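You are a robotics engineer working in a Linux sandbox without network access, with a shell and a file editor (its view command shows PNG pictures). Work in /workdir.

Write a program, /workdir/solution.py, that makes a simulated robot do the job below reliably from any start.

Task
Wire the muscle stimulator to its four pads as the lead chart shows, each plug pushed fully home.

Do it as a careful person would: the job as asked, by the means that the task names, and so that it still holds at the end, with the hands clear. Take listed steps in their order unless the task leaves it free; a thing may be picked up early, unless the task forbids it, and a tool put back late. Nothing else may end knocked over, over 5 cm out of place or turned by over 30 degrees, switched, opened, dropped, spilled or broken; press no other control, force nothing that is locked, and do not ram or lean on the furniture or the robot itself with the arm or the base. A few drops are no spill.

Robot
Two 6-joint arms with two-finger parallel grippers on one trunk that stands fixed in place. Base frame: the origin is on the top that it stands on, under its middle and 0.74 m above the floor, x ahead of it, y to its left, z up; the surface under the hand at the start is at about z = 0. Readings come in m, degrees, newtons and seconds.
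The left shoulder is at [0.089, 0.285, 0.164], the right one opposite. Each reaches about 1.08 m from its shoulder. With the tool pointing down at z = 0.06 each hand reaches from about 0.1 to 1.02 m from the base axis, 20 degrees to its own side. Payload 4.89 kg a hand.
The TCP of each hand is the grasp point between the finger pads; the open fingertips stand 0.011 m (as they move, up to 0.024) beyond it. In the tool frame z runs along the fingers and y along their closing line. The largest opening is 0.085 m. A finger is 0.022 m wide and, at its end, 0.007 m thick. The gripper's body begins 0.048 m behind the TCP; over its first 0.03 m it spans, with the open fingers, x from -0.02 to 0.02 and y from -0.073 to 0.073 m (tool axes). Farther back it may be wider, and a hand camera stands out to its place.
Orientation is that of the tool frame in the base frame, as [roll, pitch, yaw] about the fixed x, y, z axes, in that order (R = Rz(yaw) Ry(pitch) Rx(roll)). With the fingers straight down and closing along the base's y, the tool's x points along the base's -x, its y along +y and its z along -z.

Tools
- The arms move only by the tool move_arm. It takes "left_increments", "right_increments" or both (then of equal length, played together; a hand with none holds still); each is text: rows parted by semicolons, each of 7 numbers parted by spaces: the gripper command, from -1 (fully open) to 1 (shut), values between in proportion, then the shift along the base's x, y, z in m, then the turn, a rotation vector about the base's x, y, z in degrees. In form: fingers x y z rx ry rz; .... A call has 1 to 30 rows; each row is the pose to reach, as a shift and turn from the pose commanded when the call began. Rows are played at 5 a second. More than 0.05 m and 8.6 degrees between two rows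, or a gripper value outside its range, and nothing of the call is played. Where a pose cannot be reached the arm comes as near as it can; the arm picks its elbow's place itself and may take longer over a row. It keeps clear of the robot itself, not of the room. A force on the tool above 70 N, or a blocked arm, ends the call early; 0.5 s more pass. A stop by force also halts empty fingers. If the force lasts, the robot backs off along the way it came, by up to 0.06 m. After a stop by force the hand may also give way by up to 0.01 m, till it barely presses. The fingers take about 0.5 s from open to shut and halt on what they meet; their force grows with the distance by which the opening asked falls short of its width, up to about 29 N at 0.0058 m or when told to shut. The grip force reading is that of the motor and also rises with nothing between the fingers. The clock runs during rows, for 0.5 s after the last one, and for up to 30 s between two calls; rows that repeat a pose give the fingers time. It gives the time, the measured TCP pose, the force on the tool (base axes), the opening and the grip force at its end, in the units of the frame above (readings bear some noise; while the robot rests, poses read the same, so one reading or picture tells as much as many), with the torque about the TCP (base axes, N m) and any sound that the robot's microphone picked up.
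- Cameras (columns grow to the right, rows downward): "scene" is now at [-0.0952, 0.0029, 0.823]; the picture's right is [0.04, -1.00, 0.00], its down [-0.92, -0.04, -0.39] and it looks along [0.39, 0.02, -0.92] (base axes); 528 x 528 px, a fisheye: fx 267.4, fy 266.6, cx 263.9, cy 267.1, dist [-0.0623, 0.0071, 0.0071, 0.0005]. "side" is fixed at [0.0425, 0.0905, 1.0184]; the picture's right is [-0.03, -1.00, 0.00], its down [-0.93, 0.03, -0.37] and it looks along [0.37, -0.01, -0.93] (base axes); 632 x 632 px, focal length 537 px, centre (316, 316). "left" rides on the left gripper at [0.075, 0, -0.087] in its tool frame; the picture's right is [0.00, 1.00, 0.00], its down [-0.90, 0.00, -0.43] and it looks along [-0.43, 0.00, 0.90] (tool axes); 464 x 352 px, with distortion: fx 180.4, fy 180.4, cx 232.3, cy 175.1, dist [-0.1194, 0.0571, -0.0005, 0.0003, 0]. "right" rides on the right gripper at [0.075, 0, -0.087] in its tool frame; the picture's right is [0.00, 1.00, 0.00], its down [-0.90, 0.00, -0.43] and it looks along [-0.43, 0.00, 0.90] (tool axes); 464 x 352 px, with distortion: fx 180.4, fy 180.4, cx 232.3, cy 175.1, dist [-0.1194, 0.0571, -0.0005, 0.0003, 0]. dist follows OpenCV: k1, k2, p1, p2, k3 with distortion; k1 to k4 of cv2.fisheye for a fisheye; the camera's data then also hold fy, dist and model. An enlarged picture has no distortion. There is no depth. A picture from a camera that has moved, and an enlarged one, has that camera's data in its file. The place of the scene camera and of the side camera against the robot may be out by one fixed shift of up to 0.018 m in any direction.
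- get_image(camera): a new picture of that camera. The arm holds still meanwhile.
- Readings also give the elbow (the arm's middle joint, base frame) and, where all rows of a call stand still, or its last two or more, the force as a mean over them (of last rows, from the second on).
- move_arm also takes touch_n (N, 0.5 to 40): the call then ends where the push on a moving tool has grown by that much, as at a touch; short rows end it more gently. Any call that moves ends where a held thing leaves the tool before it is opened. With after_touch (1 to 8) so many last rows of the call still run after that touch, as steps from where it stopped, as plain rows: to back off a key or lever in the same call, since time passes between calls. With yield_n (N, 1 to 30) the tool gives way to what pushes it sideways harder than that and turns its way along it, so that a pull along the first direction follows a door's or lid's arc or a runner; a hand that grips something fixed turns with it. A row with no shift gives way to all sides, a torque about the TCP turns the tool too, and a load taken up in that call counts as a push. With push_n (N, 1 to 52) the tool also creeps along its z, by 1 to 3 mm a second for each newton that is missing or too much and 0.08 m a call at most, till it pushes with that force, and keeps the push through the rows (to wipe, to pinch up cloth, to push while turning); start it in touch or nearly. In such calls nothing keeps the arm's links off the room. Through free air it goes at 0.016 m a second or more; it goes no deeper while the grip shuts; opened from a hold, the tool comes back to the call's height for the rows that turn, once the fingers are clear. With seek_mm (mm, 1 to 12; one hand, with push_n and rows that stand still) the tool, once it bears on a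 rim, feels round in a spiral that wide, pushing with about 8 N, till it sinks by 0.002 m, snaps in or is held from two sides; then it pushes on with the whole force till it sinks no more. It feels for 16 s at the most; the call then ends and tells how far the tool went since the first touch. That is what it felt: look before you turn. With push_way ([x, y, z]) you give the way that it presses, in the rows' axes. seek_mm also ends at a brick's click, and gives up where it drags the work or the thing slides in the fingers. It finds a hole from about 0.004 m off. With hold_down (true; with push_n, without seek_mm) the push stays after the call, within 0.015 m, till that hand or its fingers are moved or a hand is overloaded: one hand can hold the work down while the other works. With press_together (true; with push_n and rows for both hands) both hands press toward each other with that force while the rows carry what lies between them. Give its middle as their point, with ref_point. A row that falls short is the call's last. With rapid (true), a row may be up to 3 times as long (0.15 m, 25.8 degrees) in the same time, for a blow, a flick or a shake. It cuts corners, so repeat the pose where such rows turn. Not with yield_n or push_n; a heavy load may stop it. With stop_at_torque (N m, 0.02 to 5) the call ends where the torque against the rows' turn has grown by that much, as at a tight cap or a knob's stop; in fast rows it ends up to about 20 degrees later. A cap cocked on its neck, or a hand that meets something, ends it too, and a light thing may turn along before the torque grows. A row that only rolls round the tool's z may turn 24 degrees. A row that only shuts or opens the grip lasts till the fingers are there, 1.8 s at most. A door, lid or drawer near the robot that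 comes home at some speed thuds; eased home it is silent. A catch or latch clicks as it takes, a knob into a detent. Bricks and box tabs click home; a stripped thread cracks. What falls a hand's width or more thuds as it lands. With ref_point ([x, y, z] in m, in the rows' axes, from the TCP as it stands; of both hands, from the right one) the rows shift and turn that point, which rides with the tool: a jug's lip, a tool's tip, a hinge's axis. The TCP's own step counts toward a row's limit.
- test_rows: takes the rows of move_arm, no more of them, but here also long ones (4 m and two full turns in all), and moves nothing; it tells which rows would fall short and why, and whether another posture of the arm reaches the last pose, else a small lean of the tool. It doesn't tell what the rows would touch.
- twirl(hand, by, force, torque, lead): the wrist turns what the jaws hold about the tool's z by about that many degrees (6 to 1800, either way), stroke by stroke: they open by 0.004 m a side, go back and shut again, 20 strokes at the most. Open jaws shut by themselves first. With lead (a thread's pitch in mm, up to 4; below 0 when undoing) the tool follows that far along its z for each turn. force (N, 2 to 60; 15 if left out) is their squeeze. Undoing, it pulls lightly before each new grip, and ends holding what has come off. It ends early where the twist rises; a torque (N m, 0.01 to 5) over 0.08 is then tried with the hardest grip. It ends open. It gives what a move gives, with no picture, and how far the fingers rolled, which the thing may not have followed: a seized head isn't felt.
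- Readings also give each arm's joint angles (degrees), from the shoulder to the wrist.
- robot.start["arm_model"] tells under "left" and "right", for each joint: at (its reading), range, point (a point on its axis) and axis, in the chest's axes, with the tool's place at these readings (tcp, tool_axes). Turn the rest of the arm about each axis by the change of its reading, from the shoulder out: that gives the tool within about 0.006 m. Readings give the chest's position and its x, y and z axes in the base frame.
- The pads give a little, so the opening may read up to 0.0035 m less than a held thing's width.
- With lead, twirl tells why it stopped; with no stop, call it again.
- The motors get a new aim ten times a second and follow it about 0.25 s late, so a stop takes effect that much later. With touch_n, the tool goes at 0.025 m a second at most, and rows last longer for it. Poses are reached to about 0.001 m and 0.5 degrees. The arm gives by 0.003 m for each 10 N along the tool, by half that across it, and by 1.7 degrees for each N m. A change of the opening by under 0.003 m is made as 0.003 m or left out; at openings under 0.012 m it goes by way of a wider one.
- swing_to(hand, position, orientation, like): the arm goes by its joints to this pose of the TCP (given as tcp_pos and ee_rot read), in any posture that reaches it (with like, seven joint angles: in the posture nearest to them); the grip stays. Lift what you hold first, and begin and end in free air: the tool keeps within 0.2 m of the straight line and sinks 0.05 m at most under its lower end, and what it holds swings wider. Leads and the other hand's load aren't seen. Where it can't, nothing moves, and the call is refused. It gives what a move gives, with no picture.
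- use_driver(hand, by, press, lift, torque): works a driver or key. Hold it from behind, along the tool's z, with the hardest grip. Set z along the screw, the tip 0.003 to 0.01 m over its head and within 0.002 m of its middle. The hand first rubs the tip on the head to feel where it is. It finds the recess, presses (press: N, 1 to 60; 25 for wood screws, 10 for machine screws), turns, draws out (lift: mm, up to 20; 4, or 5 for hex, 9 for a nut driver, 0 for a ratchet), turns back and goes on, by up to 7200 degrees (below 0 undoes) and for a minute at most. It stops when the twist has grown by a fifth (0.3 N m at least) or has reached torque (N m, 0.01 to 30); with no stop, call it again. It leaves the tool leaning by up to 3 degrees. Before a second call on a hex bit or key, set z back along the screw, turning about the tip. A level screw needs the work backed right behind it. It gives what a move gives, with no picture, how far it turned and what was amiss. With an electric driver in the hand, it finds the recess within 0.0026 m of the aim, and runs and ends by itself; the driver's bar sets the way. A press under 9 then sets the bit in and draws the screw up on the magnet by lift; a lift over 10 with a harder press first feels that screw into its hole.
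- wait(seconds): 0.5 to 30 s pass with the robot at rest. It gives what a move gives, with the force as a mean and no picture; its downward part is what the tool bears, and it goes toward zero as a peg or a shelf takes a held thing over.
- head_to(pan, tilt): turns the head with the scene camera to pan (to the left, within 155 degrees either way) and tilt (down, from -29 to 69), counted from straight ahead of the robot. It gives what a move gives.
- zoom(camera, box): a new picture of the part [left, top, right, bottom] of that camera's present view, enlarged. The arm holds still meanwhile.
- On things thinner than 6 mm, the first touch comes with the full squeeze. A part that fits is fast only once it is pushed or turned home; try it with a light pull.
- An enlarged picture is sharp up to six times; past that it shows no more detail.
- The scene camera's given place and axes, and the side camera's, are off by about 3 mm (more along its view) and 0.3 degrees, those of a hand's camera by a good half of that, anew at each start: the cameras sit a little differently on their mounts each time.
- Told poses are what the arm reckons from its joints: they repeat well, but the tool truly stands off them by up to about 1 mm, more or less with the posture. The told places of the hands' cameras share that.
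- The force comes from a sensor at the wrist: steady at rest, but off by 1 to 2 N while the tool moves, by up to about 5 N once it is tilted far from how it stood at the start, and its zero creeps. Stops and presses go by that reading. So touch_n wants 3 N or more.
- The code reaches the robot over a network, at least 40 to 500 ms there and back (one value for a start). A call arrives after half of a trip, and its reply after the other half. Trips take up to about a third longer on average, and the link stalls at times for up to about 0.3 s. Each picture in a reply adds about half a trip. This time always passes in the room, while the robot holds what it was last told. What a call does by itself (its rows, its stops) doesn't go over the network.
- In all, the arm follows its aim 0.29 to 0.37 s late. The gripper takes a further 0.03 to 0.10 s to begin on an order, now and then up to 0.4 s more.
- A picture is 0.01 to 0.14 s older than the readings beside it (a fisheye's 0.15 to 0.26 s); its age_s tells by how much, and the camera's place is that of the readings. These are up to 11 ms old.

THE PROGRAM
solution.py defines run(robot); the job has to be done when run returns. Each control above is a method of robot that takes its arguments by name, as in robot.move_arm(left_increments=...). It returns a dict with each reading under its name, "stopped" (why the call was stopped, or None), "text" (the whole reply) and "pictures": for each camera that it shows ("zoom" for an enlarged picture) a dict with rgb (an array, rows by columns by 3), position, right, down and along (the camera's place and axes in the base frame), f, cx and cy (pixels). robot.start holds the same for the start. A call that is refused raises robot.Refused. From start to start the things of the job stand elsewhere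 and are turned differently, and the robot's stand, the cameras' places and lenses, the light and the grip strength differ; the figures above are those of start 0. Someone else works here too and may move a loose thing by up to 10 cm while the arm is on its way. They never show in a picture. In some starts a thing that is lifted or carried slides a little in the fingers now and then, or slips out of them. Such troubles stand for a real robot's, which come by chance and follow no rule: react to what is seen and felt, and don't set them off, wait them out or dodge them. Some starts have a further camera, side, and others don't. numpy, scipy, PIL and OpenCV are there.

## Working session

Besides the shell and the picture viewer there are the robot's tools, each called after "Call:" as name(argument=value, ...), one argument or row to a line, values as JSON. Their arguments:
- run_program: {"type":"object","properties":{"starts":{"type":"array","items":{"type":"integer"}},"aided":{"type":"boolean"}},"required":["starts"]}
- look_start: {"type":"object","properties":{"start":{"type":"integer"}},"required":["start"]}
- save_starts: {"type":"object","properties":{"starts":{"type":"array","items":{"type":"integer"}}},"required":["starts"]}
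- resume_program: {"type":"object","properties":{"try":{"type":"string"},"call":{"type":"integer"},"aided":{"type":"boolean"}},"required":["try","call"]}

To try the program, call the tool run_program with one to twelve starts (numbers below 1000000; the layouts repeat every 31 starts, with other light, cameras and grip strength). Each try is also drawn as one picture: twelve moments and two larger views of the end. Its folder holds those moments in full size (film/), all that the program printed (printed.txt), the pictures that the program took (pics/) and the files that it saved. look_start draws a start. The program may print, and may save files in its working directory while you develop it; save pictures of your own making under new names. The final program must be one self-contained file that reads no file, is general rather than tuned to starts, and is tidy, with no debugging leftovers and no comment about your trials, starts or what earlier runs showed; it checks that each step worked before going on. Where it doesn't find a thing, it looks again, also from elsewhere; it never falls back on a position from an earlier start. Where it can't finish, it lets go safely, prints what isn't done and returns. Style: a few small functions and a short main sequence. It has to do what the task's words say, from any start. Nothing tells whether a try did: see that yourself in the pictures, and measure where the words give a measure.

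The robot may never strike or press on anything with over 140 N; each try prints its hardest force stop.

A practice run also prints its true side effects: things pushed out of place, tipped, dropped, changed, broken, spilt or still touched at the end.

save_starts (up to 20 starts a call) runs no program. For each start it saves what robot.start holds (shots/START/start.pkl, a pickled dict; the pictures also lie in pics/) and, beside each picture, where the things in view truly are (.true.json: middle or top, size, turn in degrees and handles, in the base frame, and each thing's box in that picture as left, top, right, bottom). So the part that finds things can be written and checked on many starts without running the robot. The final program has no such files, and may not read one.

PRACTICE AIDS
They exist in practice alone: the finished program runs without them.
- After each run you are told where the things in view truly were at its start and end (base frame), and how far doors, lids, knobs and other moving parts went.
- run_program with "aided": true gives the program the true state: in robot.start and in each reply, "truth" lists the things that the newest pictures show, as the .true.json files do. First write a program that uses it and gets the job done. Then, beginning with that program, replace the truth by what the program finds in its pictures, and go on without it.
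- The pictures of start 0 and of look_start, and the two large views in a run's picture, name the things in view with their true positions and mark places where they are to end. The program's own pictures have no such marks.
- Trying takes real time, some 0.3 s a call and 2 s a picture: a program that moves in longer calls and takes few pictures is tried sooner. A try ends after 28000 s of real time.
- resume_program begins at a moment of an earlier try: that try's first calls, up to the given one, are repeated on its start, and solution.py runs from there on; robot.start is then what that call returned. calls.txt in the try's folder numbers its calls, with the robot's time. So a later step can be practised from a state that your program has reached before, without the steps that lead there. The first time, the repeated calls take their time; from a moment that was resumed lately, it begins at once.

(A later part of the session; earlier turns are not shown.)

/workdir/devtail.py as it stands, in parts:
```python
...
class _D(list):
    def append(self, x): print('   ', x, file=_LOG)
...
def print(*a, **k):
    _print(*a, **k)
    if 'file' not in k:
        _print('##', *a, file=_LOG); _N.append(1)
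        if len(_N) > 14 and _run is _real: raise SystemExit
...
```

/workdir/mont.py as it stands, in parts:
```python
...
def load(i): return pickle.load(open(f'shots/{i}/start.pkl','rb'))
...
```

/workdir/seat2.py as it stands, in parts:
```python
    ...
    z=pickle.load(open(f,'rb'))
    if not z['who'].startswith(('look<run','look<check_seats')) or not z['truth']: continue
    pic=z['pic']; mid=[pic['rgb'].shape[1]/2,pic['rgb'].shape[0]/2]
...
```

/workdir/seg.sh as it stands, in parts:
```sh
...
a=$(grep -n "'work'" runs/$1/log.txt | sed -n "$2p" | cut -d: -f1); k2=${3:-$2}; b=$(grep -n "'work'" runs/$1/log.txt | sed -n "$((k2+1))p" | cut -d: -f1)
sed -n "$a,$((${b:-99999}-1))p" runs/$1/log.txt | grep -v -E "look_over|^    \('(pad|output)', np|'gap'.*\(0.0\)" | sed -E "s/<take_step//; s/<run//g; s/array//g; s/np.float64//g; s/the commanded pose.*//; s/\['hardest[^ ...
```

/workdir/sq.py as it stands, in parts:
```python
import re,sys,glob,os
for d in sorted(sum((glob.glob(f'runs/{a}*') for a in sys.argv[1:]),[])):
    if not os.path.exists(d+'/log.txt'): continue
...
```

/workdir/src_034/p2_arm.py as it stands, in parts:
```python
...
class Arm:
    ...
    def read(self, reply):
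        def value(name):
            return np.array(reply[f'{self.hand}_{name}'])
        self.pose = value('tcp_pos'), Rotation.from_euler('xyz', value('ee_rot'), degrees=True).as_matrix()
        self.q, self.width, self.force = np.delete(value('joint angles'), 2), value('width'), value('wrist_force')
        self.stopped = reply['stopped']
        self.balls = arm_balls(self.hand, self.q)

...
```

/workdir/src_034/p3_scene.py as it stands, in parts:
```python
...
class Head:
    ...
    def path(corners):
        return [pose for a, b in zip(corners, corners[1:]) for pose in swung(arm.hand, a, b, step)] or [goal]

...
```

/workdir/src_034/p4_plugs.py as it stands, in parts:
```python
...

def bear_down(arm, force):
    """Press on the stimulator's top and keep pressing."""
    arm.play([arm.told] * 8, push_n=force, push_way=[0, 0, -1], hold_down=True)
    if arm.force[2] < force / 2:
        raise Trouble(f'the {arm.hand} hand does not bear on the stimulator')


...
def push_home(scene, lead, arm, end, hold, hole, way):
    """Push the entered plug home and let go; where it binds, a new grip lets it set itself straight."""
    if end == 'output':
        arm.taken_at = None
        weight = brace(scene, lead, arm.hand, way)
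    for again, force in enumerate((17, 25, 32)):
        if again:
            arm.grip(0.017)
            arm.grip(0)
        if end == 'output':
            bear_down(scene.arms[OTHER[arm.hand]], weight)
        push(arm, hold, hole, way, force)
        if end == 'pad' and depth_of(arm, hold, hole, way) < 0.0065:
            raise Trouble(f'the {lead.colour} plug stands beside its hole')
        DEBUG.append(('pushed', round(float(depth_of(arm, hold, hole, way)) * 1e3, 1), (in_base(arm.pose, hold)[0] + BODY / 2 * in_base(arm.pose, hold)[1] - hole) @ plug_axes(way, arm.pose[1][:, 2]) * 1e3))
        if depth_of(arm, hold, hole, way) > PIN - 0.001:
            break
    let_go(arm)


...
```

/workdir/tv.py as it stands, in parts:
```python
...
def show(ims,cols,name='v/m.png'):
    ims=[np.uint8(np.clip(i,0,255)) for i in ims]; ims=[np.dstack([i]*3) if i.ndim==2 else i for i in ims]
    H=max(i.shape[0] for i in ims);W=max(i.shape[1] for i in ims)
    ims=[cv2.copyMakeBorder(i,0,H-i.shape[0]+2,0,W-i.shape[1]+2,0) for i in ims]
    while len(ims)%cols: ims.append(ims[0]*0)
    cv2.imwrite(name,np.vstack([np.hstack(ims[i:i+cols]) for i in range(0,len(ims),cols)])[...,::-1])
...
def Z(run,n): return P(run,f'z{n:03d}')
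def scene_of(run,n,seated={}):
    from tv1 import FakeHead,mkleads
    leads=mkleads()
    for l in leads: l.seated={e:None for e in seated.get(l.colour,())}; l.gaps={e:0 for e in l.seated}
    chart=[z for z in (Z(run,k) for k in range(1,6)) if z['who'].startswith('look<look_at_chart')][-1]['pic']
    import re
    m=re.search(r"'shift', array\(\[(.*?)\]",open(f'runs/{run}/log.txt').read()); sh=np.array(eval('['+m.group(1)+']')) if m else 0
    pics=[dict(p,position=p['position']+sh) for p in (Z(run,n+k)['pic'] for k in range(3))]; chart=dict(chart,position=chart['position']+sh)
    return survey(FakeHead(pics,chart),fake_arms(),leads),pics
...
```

View /workdir/v/m.png

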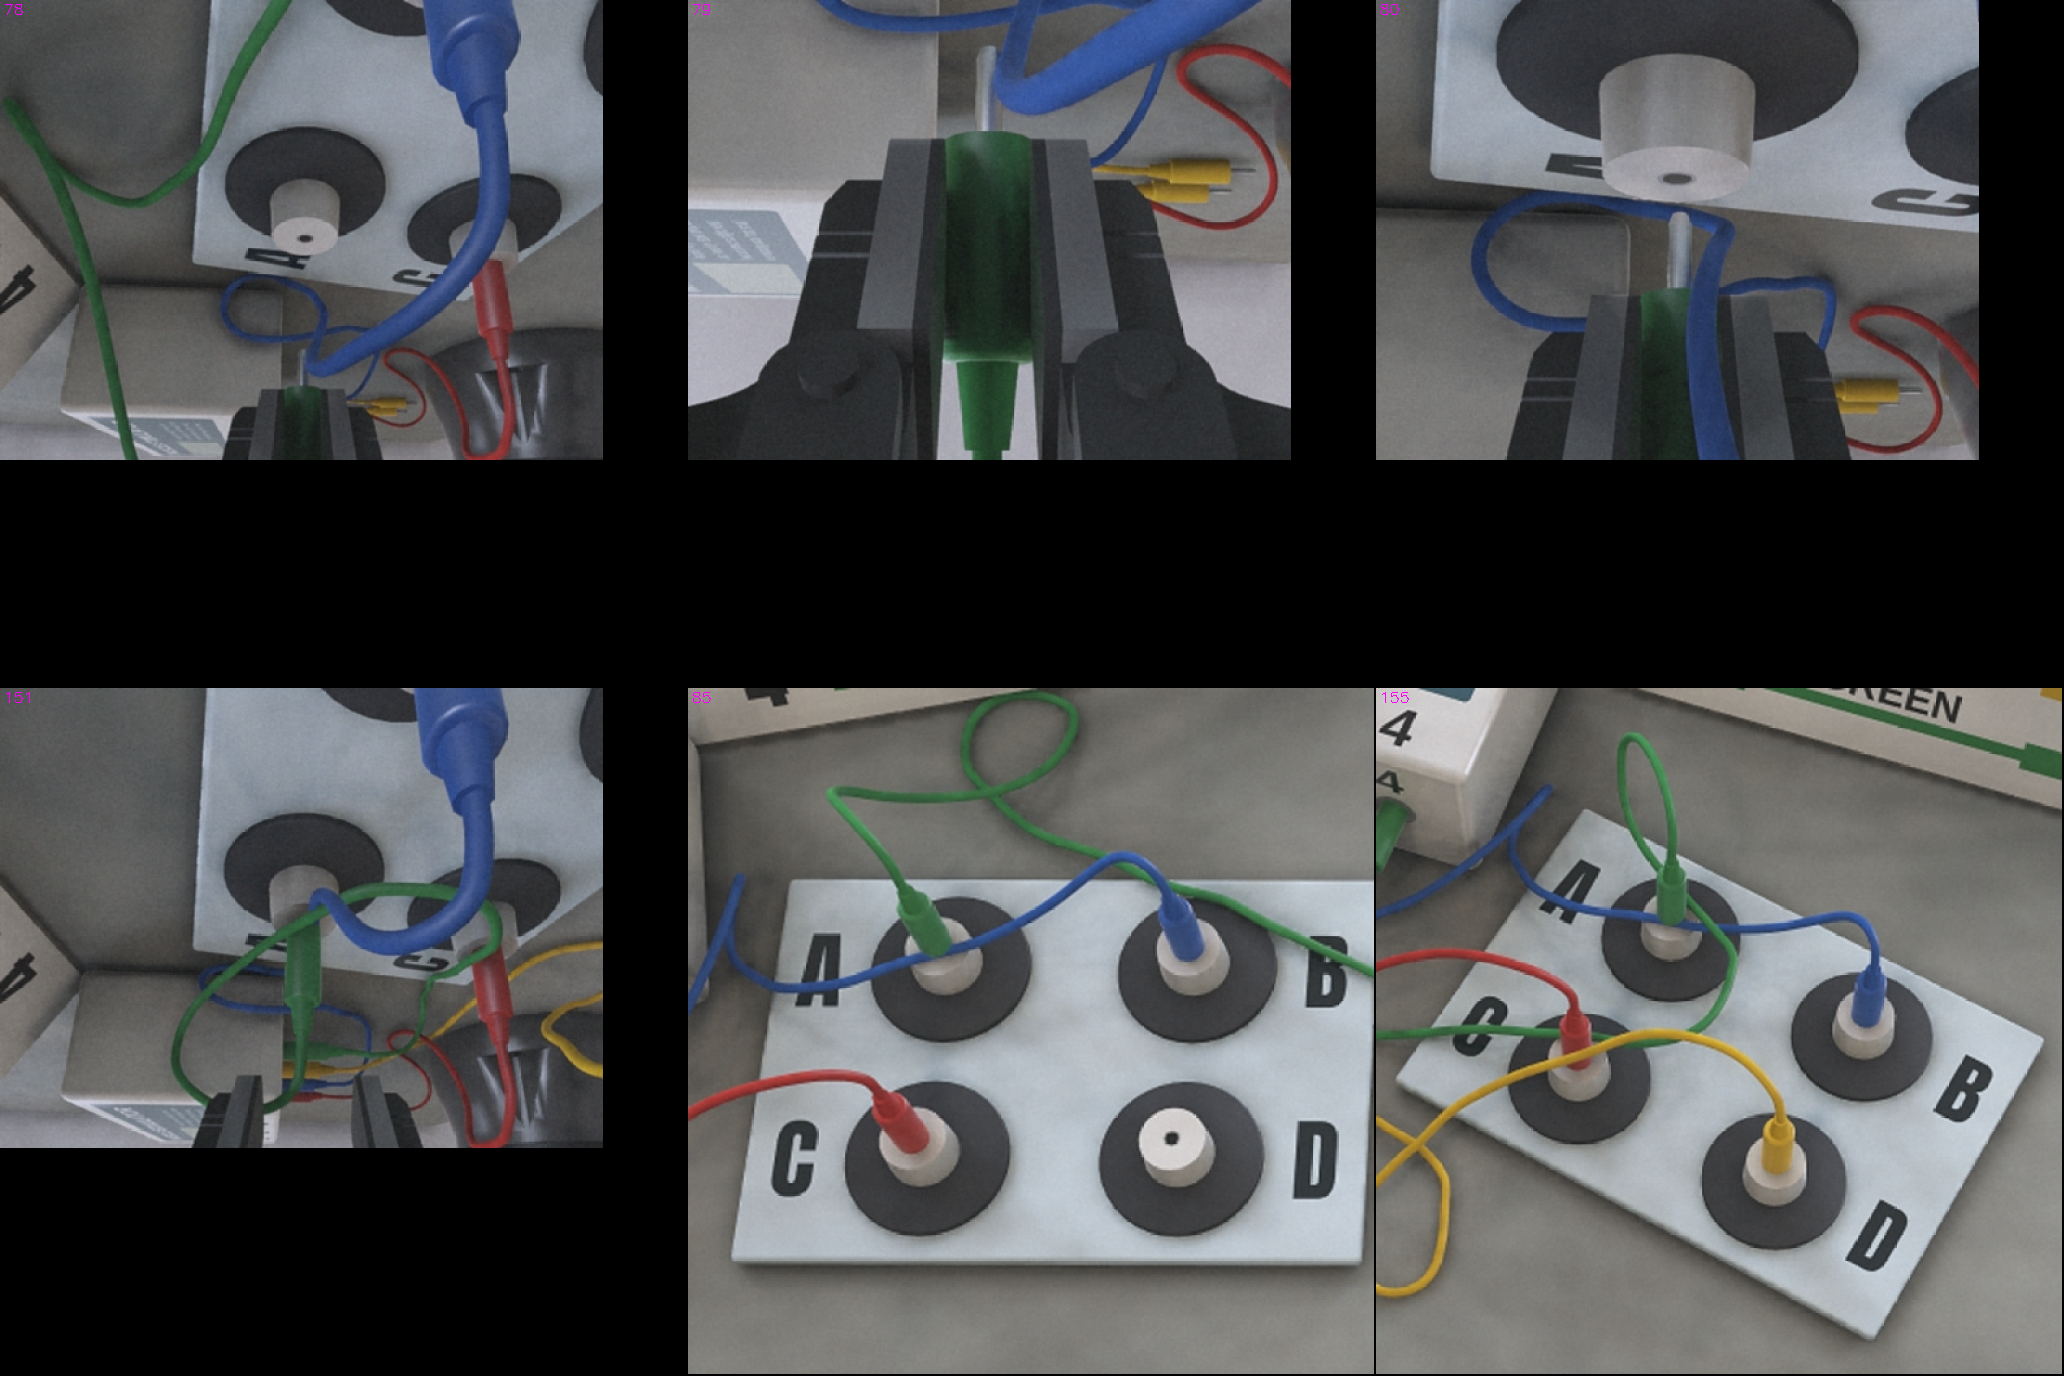

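```bash
cd /workdir && cat > dp.py <<'EOF'
# pushed depth against the truth
from tv import *
import re,sys,os
for d in sorted(sum((glob.glob(f'runs/{a}*') for a in sys.argv[1:]),[])):
    if not os.path.exists(d+'/log.txt'): continue
    run=d[5:]; L=open(d+'/log.txt').read().split('\n'); W=[i for i,l in enumerate(L) if "'work'" in l]+[len(L)]
    for a,b in zip(W,W[1:]):
        m=re.search(r"'work', '(\w+)', \[(.*?)\], '(plug_in|push_again)', array\(\[(.*?)\]\), (.*)",L[a])
        if not m: continue
        S=L[a:b]; P_=[(re.search(r"'pushed', ([-\d.]+)",l)[1],'T' if 'TOUCH' in S[i-1] or 'TOUCH' in S[i-2] else '', re.findall(r'snap|click',S[i-1]+S[i-2])[:1]) for i,l in enumerate(S) if "'pushed'" in l]
        if not P_: continue
        end='pad' if not any('bear_down' in l for l in S) else 'output'
        zs=[int(re.search(r' z(\d+)',l)[1]) for l in S if 'look<check_seats' in l]
        seats=[l.strip() for l in S if f"'seat', '{m[1]}'" in l][:2]
        out=''
        if zs:
            T=Z(run,zs[0])['truth'] or []
            if end=='pad':
                t=[t for t in T if t['name']==m[1]+' plug' and t['centre'][2]>0.038 and t['tilt']<10]
                if t: out=f"{(t[0]['centre'][2]+sum(t[0]['foot_top_z']))/3*1e3-40:.1f}"
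        print(run,m[1][0],end[0],m[5][1:40].replace("'",'').split(', ',1)[-1],' '.join(p[0]+p[1]+''.join(p[2]) for p in P_),'| truth',out,'| head',[s.split(', ')[3] for s in seats])
EOF
python dp.py 030 033 034 | sort -k3,3 -s | cut -c1-130
```

```text
030_start14 g o left, 16)) 14.4Tsnap | truth  | head ['-0.5']
030_start14 y o left, -20)) 13.2Tsnap | truth  | head ['-0.5']
030_start14 b o left, -12)) 14.6Tsnap | truth  | head ['0.0', '-0.7']
030_start3 g o right, -5)) 3.7 8.0T 13.1snap | truth  | head ['-0.7']
030_start3 r o left, 7)) 10.5Tsnap 15.3T | truth  | head ['1.0', '-0.5']
030_start3 b o right, 7)) 8.3T 13.5Tsnap | truth  | head ['0.3', '-0.7']
030_start3 y o left, 7)) 13.1Tsnap | truth  | head ['-0.5']
030_start5 r o left, -12)) 9.5T 14.0Tsnap | truth  | head ['-0.5', '-0.2']
030_start5 b o left, -12)) 14.9Tsnap | truth  | head ['0.8', '-0.2']
030_start5 y o left, 7)) 14.1Tsnap | truth  | head ['-0.5']
030_start5 g o left, 7)) 14.4Tsnap | truth  | head ['-0.2']
030_start6 g o right, -20)) 13.2snap | truth  | head ['-0.2', '-0.2']
030_start6 r o left, 16)) 18.0Tsnap | truth  | head ['-1.0', '-0.7']
030_start6 b o left, 7)) 14.3Tsnap | truth  | head ['0.3', '-0.5']
030_start6 y o left, -12)) 17.1T | truth  | head ['11.5']
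030_start6 y o left, -12)) 9.5T 14.7snap | truth  | head ['-0.7']
033_start14 g o left, 7)) 8.3 8.3 8.5 | truth  | head ['4.8']
033_start14 g o ) 9.2 9.4 9.4 | truth  | head ['5.5']
033_start14 g o ) 10.0 9.8 9.9 | truth  | head ['4.3']
033_start14 g o ) 9.1 9.4 9.3 | truth  | head ['4.8']
033_start14 b o left, -20)) 11.5T 14.9T | truth  | head ['-0.2', '4.3']
033_start14 b o ) 15.7Tsnap | truth  | head ['-0.2', '-0.5']
033_start20 g o right, -5)) 15.1Tsnap | truth  | head ['-1.2', '-1.5']
033_start4 g o left, 7)) 13.6Tsnap | truth  | head ['-2.0']
033_start4 r o right, 7)) 9.3T 14.0snap | truth  | head ['0.0', '-0.7']
033_start4 b o right, 7)) 13.1Tsnap | truth  | head ['0.5', '-1.0']
033_start4 y o right, 7)) 9.4T 13.8Tsnap | truth  | head ['0.5', '-0.5']
033_start9 g o right, -5)) 11.7Tsnap 12.9 13.5 | truth  | head ['0.0']
034_start14 g o left, -12)) 13.3Tsnap | truth  | head ['-0.5']
034_start20 r o left, -20)) 11.3T 13.4Tsnap | truth  | head ['-0.7', '0.3']
034_start20 b o right, -5)) 13.2Tsnap | truth  | head ['0.3', '-0.5']
034_start20 g o right, -5)) 10.0T 14.1snap | truth  | head ['2.0', '-1.7']
034_start20 y o right, -5)) 11.3T 13.3snap | truth  | head ['0.8', '-0.5']
034_start4 g o left, 7)) 13.9Tsnap | truth  | head ['-1.5']
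034_start4 r o right, 7)) 12.9Tsnap 13.2T | truth  | head ['-0.2', '-0.7']
034_start4 b o right, 7)) 12.9Tsnap 13.3T | truth  | head ['0.8', '-0.7']
034_start4 y o left, 7)) 13.4Tsnap | truth  | head ['-0.7']
034_start9 g o right, -5)) 12.2Tsnap 14.1 | truth  | head ['-0.5']
034_start9 r o right, 7)) 13.5Tsnap | truth  | head ['-0.5', '-0.5']
034_start9 b o right, 7)) 8.8T 14.0snap | truth  | head ['-0.2', '-0.7']
034_start9 y o left, 7)) 10.8T 13.8snap | truth  | head ['-0.2', '-0.2']
030_start14 g p left, 48)) 14.5Tsnap | truth 0.0 | head ['-1.5', '-0.7']
030_start14 r p right, 42)) 14.4Tsnap | truth 0.0 | head ['-1.0']
030_start14 y p left, 48)) 9.5T 14.5Tsnap | truth 0.0 | head ['-0.7', '-0.5']
030_start14 b p right, 48)) 14.5Tsnap | truth 0.0 | head ['0.3']
030_start3 g p right, 48)) 14.4Tsnap | truth 0.0 | head ['-1.0', '-0.7']
030_start3 r p right, 42)) 10.3T 14.0Tsnap | truth 1.0 | head ['0.8']
030_start3 b p right, 48)) 14.2Tsnap | truth 0.0 | head ['0.5']
030_start3 y p right, 42)) 14.3Tsnap | truth 0.0 | head ['0.0', '-0.7']
030_start5 r p right, 48)) 14.4Tsnap | truth 0.0 | head ['-1.0']
030_start5 b p left, 48)) 16.2Tsnap | truth 0.0 | head ['1.0']
030_start5 y p left, 48)) 14.9Tsnap | truth 0.0 | head ['0.3', '-0.5']
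030_start5 g p left, 48)) 11.2T 16.1Tsnap | truth 0.0 | head ['-0.2', '-0.2']
030_start6 g p right, 48)) 15.0snap | truth 0.0 | head ['0.0']
030_start6 r p left, 48)) 10.6T 15.3Tsnap | truth 0.0 | head ['-0.7']
030_start6 b p left, 48)) 9.1T 15.6Tsnap | truth 0.0 | head ['0.3']
030_start6 y p left, 42)) 14.0Tsnap | truth 0.0 | head ['0.0', '-0.5']
033_start14 r p right, 48)) 14.8Tsnap | truth 0.0 | head ['-1.0']
033_start14 b p right, 48)) 12.9T 12.6snap 12.1 | truth 1.0 | head ['0.0']
033_start20 r p right, 48)) 14.9Tsnap | truth 0.0 | head ['-0.5']
033_start20 b p right, 48)) 9.7T 14.6snap | truth 0.0 | head ['0.3']
033_start20 g p right, 48)) 14.6Tsnap | truth 0.0 | head ['-0.5']
033_start20 y p left, 48)) 14.8Tsnap | truth 0.0 | head ['-1.0']
033_start4 g p left, 48)) 3.9T 23.4 | truth  | head ['13.5', '-1.5']
033_start4 r p right, 36)) 14.8Tsnap | truth 0.0 | head ['-0.7']
033_start4 b p left, 48)) 9.7T 14.7Tsnap | truth 0.0 | head ['0.8']
033_start4 y p right, 42)) 15.3snap | truth 0.0 | head ['-0.2']
033_start9 g p left, 36)) 14.7Tsnap | truth  | head []
034_start20 r p right, 42)) 15.0Tsnap | truth 0.0 | head ['-0.5']
034_start20 b p left, 48)) 13.9Tsnap | truth 1.0 | head ['-0.2']
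034_start20 g p right, 48)) 13.3T | truth 2.7 | head ['3.0']
034_start20 y p left, 48)) 12.6T 12.9T 13.3Tsnap | truth 1.3 | head ['0.5']
034_start20 g p ) 9.3T 13.8 | truth 2.3 | head ['6.5', '-0.7']
034_start20 g p ) 7.8T 14.0 | truth 2.3 | head ['6.5', '-1.0']
034_start20 g p ) 7.7T 13.8 | truth 2.0 | head ['7.8', '-1.0']
034_start4 g p left, 48)) 8.5T 14.9Tsnap | truth 0.0 | head ['-0.2', '-1.5']
034_start4 r p left, 48)) 8.9T 14.9Tsnap | truth 0.0 | head ['-0.2']
034_start4 b p left, 48)) 9.4T 14.8Tsnap | truth 0.0 | head ['0.3']
034_start9 g p left, 42)) 16.7snap | truth 0.0 | head ['1.5', '-0.5']
034_start9 r p left, 36)) 16.8Tsnap | truth 0.0 | head ['-0.2']
034_start9 b p left, 48)) 14.5Tsnap | truth 0.0 | head ['0.0']
034_start9 y p left, 42)) 14.7Tsnap | truth 0.0 | head ['-0.7', '-0.2']
```

```bash
cd /workdir && ls -t t*.py | head -5; cat t12.py; python - <<'EOF'
import pickle
z=pickle.load(open('runs/034_start20/z083.pkl','rb')); print(z['read'].keys())
EOF
grep -h -o -E "\['[^]]*(sound|hear)[^]]*\]" runs/03*/log.txt runs/028*/log.txt | sed -E "s/[0-9.]+/N/g; s/'hardest[^']*',? ?//" | sort | uniq -c | sort -rn | head -20; grep -c "" runs/034_start20/calls.txt; sed -n 120,128p runs/034_start20/calls.txt | cut -c1-150; for r in runs/028* runs/03*; do [ -f $r/log.txt ] && echo $r $(grep -E "'gap'" $r/log.txt | grep -v -E "\([0-6]\.[0-9]\)" | sed -E "s/.*'gap', //; s/np.float64//"); done
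```

```text
tv.py
t12.py
t11.py
tm.py
t10.py
import re, pickle
def rows_text(start, poses, g):
    return '; '.join(' '.join(f'{n:.5f}' for n in [g, *(p - start[0]), *Rotation.from_matrix(R @ start[1].T).as_rotvec(degrees=True)]) for p, R in poses)

def trial(robot):
    arms = {hand: Arm(robot, hand) for hand in MIRROR}
    clear_the_view(arms)
    rng, data = np.random.default_rng(int(abs(robot.start['right_tcp_pos'][0]) * 1e4)), []
    def goto(hand, *poses, opening=0.012):
        a = arms[hand]; a.opening = opening
        for pose in poses:
            a.play(swung(hand, a.q, inverse(hand, pose), 0.045))
    def probe(kind, hand, begin, step, n):
        a = arms[hand]
        poses = [shifted(begin, k * step) for k in range(n)]
        poses = list(takewhile(lambda p: inverse(hand, p) is not None, poses))
        if len(poses) < 3: return
        way = [forward(hand, q)[0] for q in np.linspace(a.q, inverse(hand, begin), 6)[1:-1]]
        try:
            out = robot.test_rows(**{f'{hand}_increments': rows_text(a.told, way + poses, 1 - a.opening / 0.0425)})
        except robot.Refused as r:
            print(kind, r); return
        data.append(dict(kind=kind, hand=hand, poses=poses, skip=len(way), text=out['text'], other=arms[OTHER[hand]].q, opening=a.opening))
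        pickle.dump(data, open('data.pkl', 'wb'))
    down = tool_axes(X, -UP, 0)
    def entry(): return tool_axes(heading(rng.uniform(-10, 10)), turn(X, rng.uniform(-55, 55)) @ -UP, rng.uniform(-20, 20))
    goto('right', (np.array([0.45, -0.1, 0.35]), down), (np.array([0.42, 0.2, 0.28]), down))
    for _ in range(40):
        R = tool_axes(heading(rng.uniform(-10, 10)), turn(X, rng.uniform(-10, 55)) @ -UP, rng.uniform(-20, 20))
        probe('other', 'right', (np.array([0.38, rng.uniform(0.25, 0.45), rng.choice([0.055, rng.uniform(0.03, 0.2)])]), R), -0.015 * X, 18)
    goto('right', (np.array([0.45, -0.1, 0.35]), down))
    for R in (tool_axes(X, turn(X, rng.uniform(-40, 0)) @ -UP, -5), tool_axes(X, turn(X, rng.uniform(0, 20)) @ -UP, 7)):
        goto('left', (np.array([0.4, 0.42, 0.35]), R), (np.array([0.33, 0.36, 0.15]), R))
        for _ in range(70):
            R2 = turn(heading(rng.uniform(-30, 100)), rng.uniform(15, 68)) @ tool_axes(heading(rng.choice([-90, 0, 90, 180])), -UP, 0)
            way = unit(np.array([-rng.uniform(0, 1), 1, -rng.uniform(0, 0.3)]))
            probe('hands', 'right', (np.array([rng.uniform(0.34, 0.42), 0.36, 0.21]) - 0.26 * way, R2), 0.015 * way, 22)
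    print(len(data))
dict_keys(['stopped', 'text', 't', 'left_tcp_pos', 'left_ee_rot', 'left_wrist_force', 'left_wrist_torque', 'left_width', 'left_finger_force', 'left_joint angles', 'left_elbow', 'right_tcp_pos', 'right_ee_rot', 'right_wrist_force', 'right_wrist_torque', 'right_width', 'right_finger_force', 'right_joint angles', 'right_elbow', "right joints allow a turn about the tool's z of", 'chest position', 'chest axes', 'head pan, tilt'])
     93 ['heard: snap']
      4 ['heard: snap', ]
      1 ['heard: thud, thud']
      1 ['heard: thud']
      1 ['heard: pop']
518
120 251.0 s move_arm
121 255.9 s move_arm
122 257.0 s move_arm
123 262.0 s move_arm
124 266.9 s move_arm
125 268.0 s move_arm
126 268.3 s zoom
127 268.7 s zoom
128 269.1 s zoom
runs/028_start1
runs/028_start14
runs/028_start6
runs/028_start8
runs/030_start14 'green', (25.5)) 'green', (24.1)) 'green', (24.2)) 'green', (23.4)) 'green', (23.5))
runs/030_start3
runs/030_start5 'yellow', (33.2)) 'yellow', (17.0)) 'yellow', (36.7)) 'yellow', (60.4)) 'yellow', (60.3)) 'yellow', (21.8)) 'yellow', (20.1)) 'yellow', (21.4)) 'yellow', (18.1)) 'yellow', (18.2))
runs/030_start6 'green', (33.3)) 'green', (31.3)) 'green', (32.0)) 'green', (31.6)) 'green', (32.4)) 'yellow', (34.2)) 'yellow', (34.2)) 'yellow', (33.0)) 'yellow', (34.8)) 'yellow', (33.6))
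runs/031_start0
runs/031_start6
runs/032_start0
runs/032_start6
runs/033_start14
runs/033_start20
runs/033_start4
runs/033_start9
runs/034_start14
runs/034_start20 'blue', (38.8)) 'blue', (35.8))
runs/034_start4
runs/034_start9
```

```bash
cd /workdir && cat > q.py <<'EOF'
from tv import *
import re,os
ims=[]
for d in sorted(glob.glob('runs/03[0-4]*')):
    if not os.path.exists(d+'/log.txt'): continue
    L=open(d+'/log.txt').read().split('\n'); work=''
    for i,l in enumerate(L):
        if "'work'" in l: work=l.split("'")[3]
        if 'look<cord_in_gap' in l:
            g=[(x.split("'")[3],float(re.search(r'\(([\d.]+)\)',x)[1])) for x in L[i+1:i+5] if "'gap'" in x]
            c,v=max(g,key=lambda t:t[1]); n=int(re.search(r' z(\d+)',l)[1])
            if v>1.5:
                print(d,n,work,c,v); im=cv2.resize(Z(d[5:],n)['pic']['rgb'],None,fx=0.7,fy=0.7); cv2.putText(im,f'{d[5:]} {n} {c} {v}',(3,14),0,0.5,(255,0,255),1); ims.append(im)
show(ims[:30],6)
EOF
python q.py
```

```text
runs/030_start14 43 green green 25.5
runs/030_start14 44 green green 24.1
runs/030_start14 45 green green 24.2
runs/030_start14 46 green green 23.4
runs/030_start14 47 green green 23.5
runs/030_start14 165 blue blue 2.4
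runs/030_start5 101 yellow yellow 33.2
runs/030_start5 102 yellow yellow 17.0
runs/030_start5 103 yellow yellow 36.7
runs/030_start5 104 yellow yellow 60.4
runs/030_start5 105 yellow yellow 60.3
runs/030_start5 144 green yellow 21.8
runs/030_start5 145 green yellow 20.1
runs/030_start5 146 green yellow 21.4
runs/030_start5 147 green yellow 18.1
runs/030_start5 148 green yellow 18.2
runs/030_start6 27 green green 4.4
runs/030_start6 54 red green 33.3
runs/030_start6 55 red green 31.3
runs/030_start6 56 red green 32.0
runs/030_start6 57 red green 31.6
runs/030_start6 58 red green 32.4
runs/030_start6 203 yellow yellow 34.2
runs/030_start6 204 yellow yellow 34.2
runs/030_start6 205 yellow yellow 33.0
runs/030_start6 206 yellow yellow 34.8
runs/030_start6 207 yellow yellow 33.6
runs/033_start20 61 blue red 2.8
runs/033_start4 52 red yellow 4.9
runs/034_start20 80 green blue 38.8
runs/034_start20 81 green blue 35.8
runs/034_start20 118 yellow yellow 5.9
```

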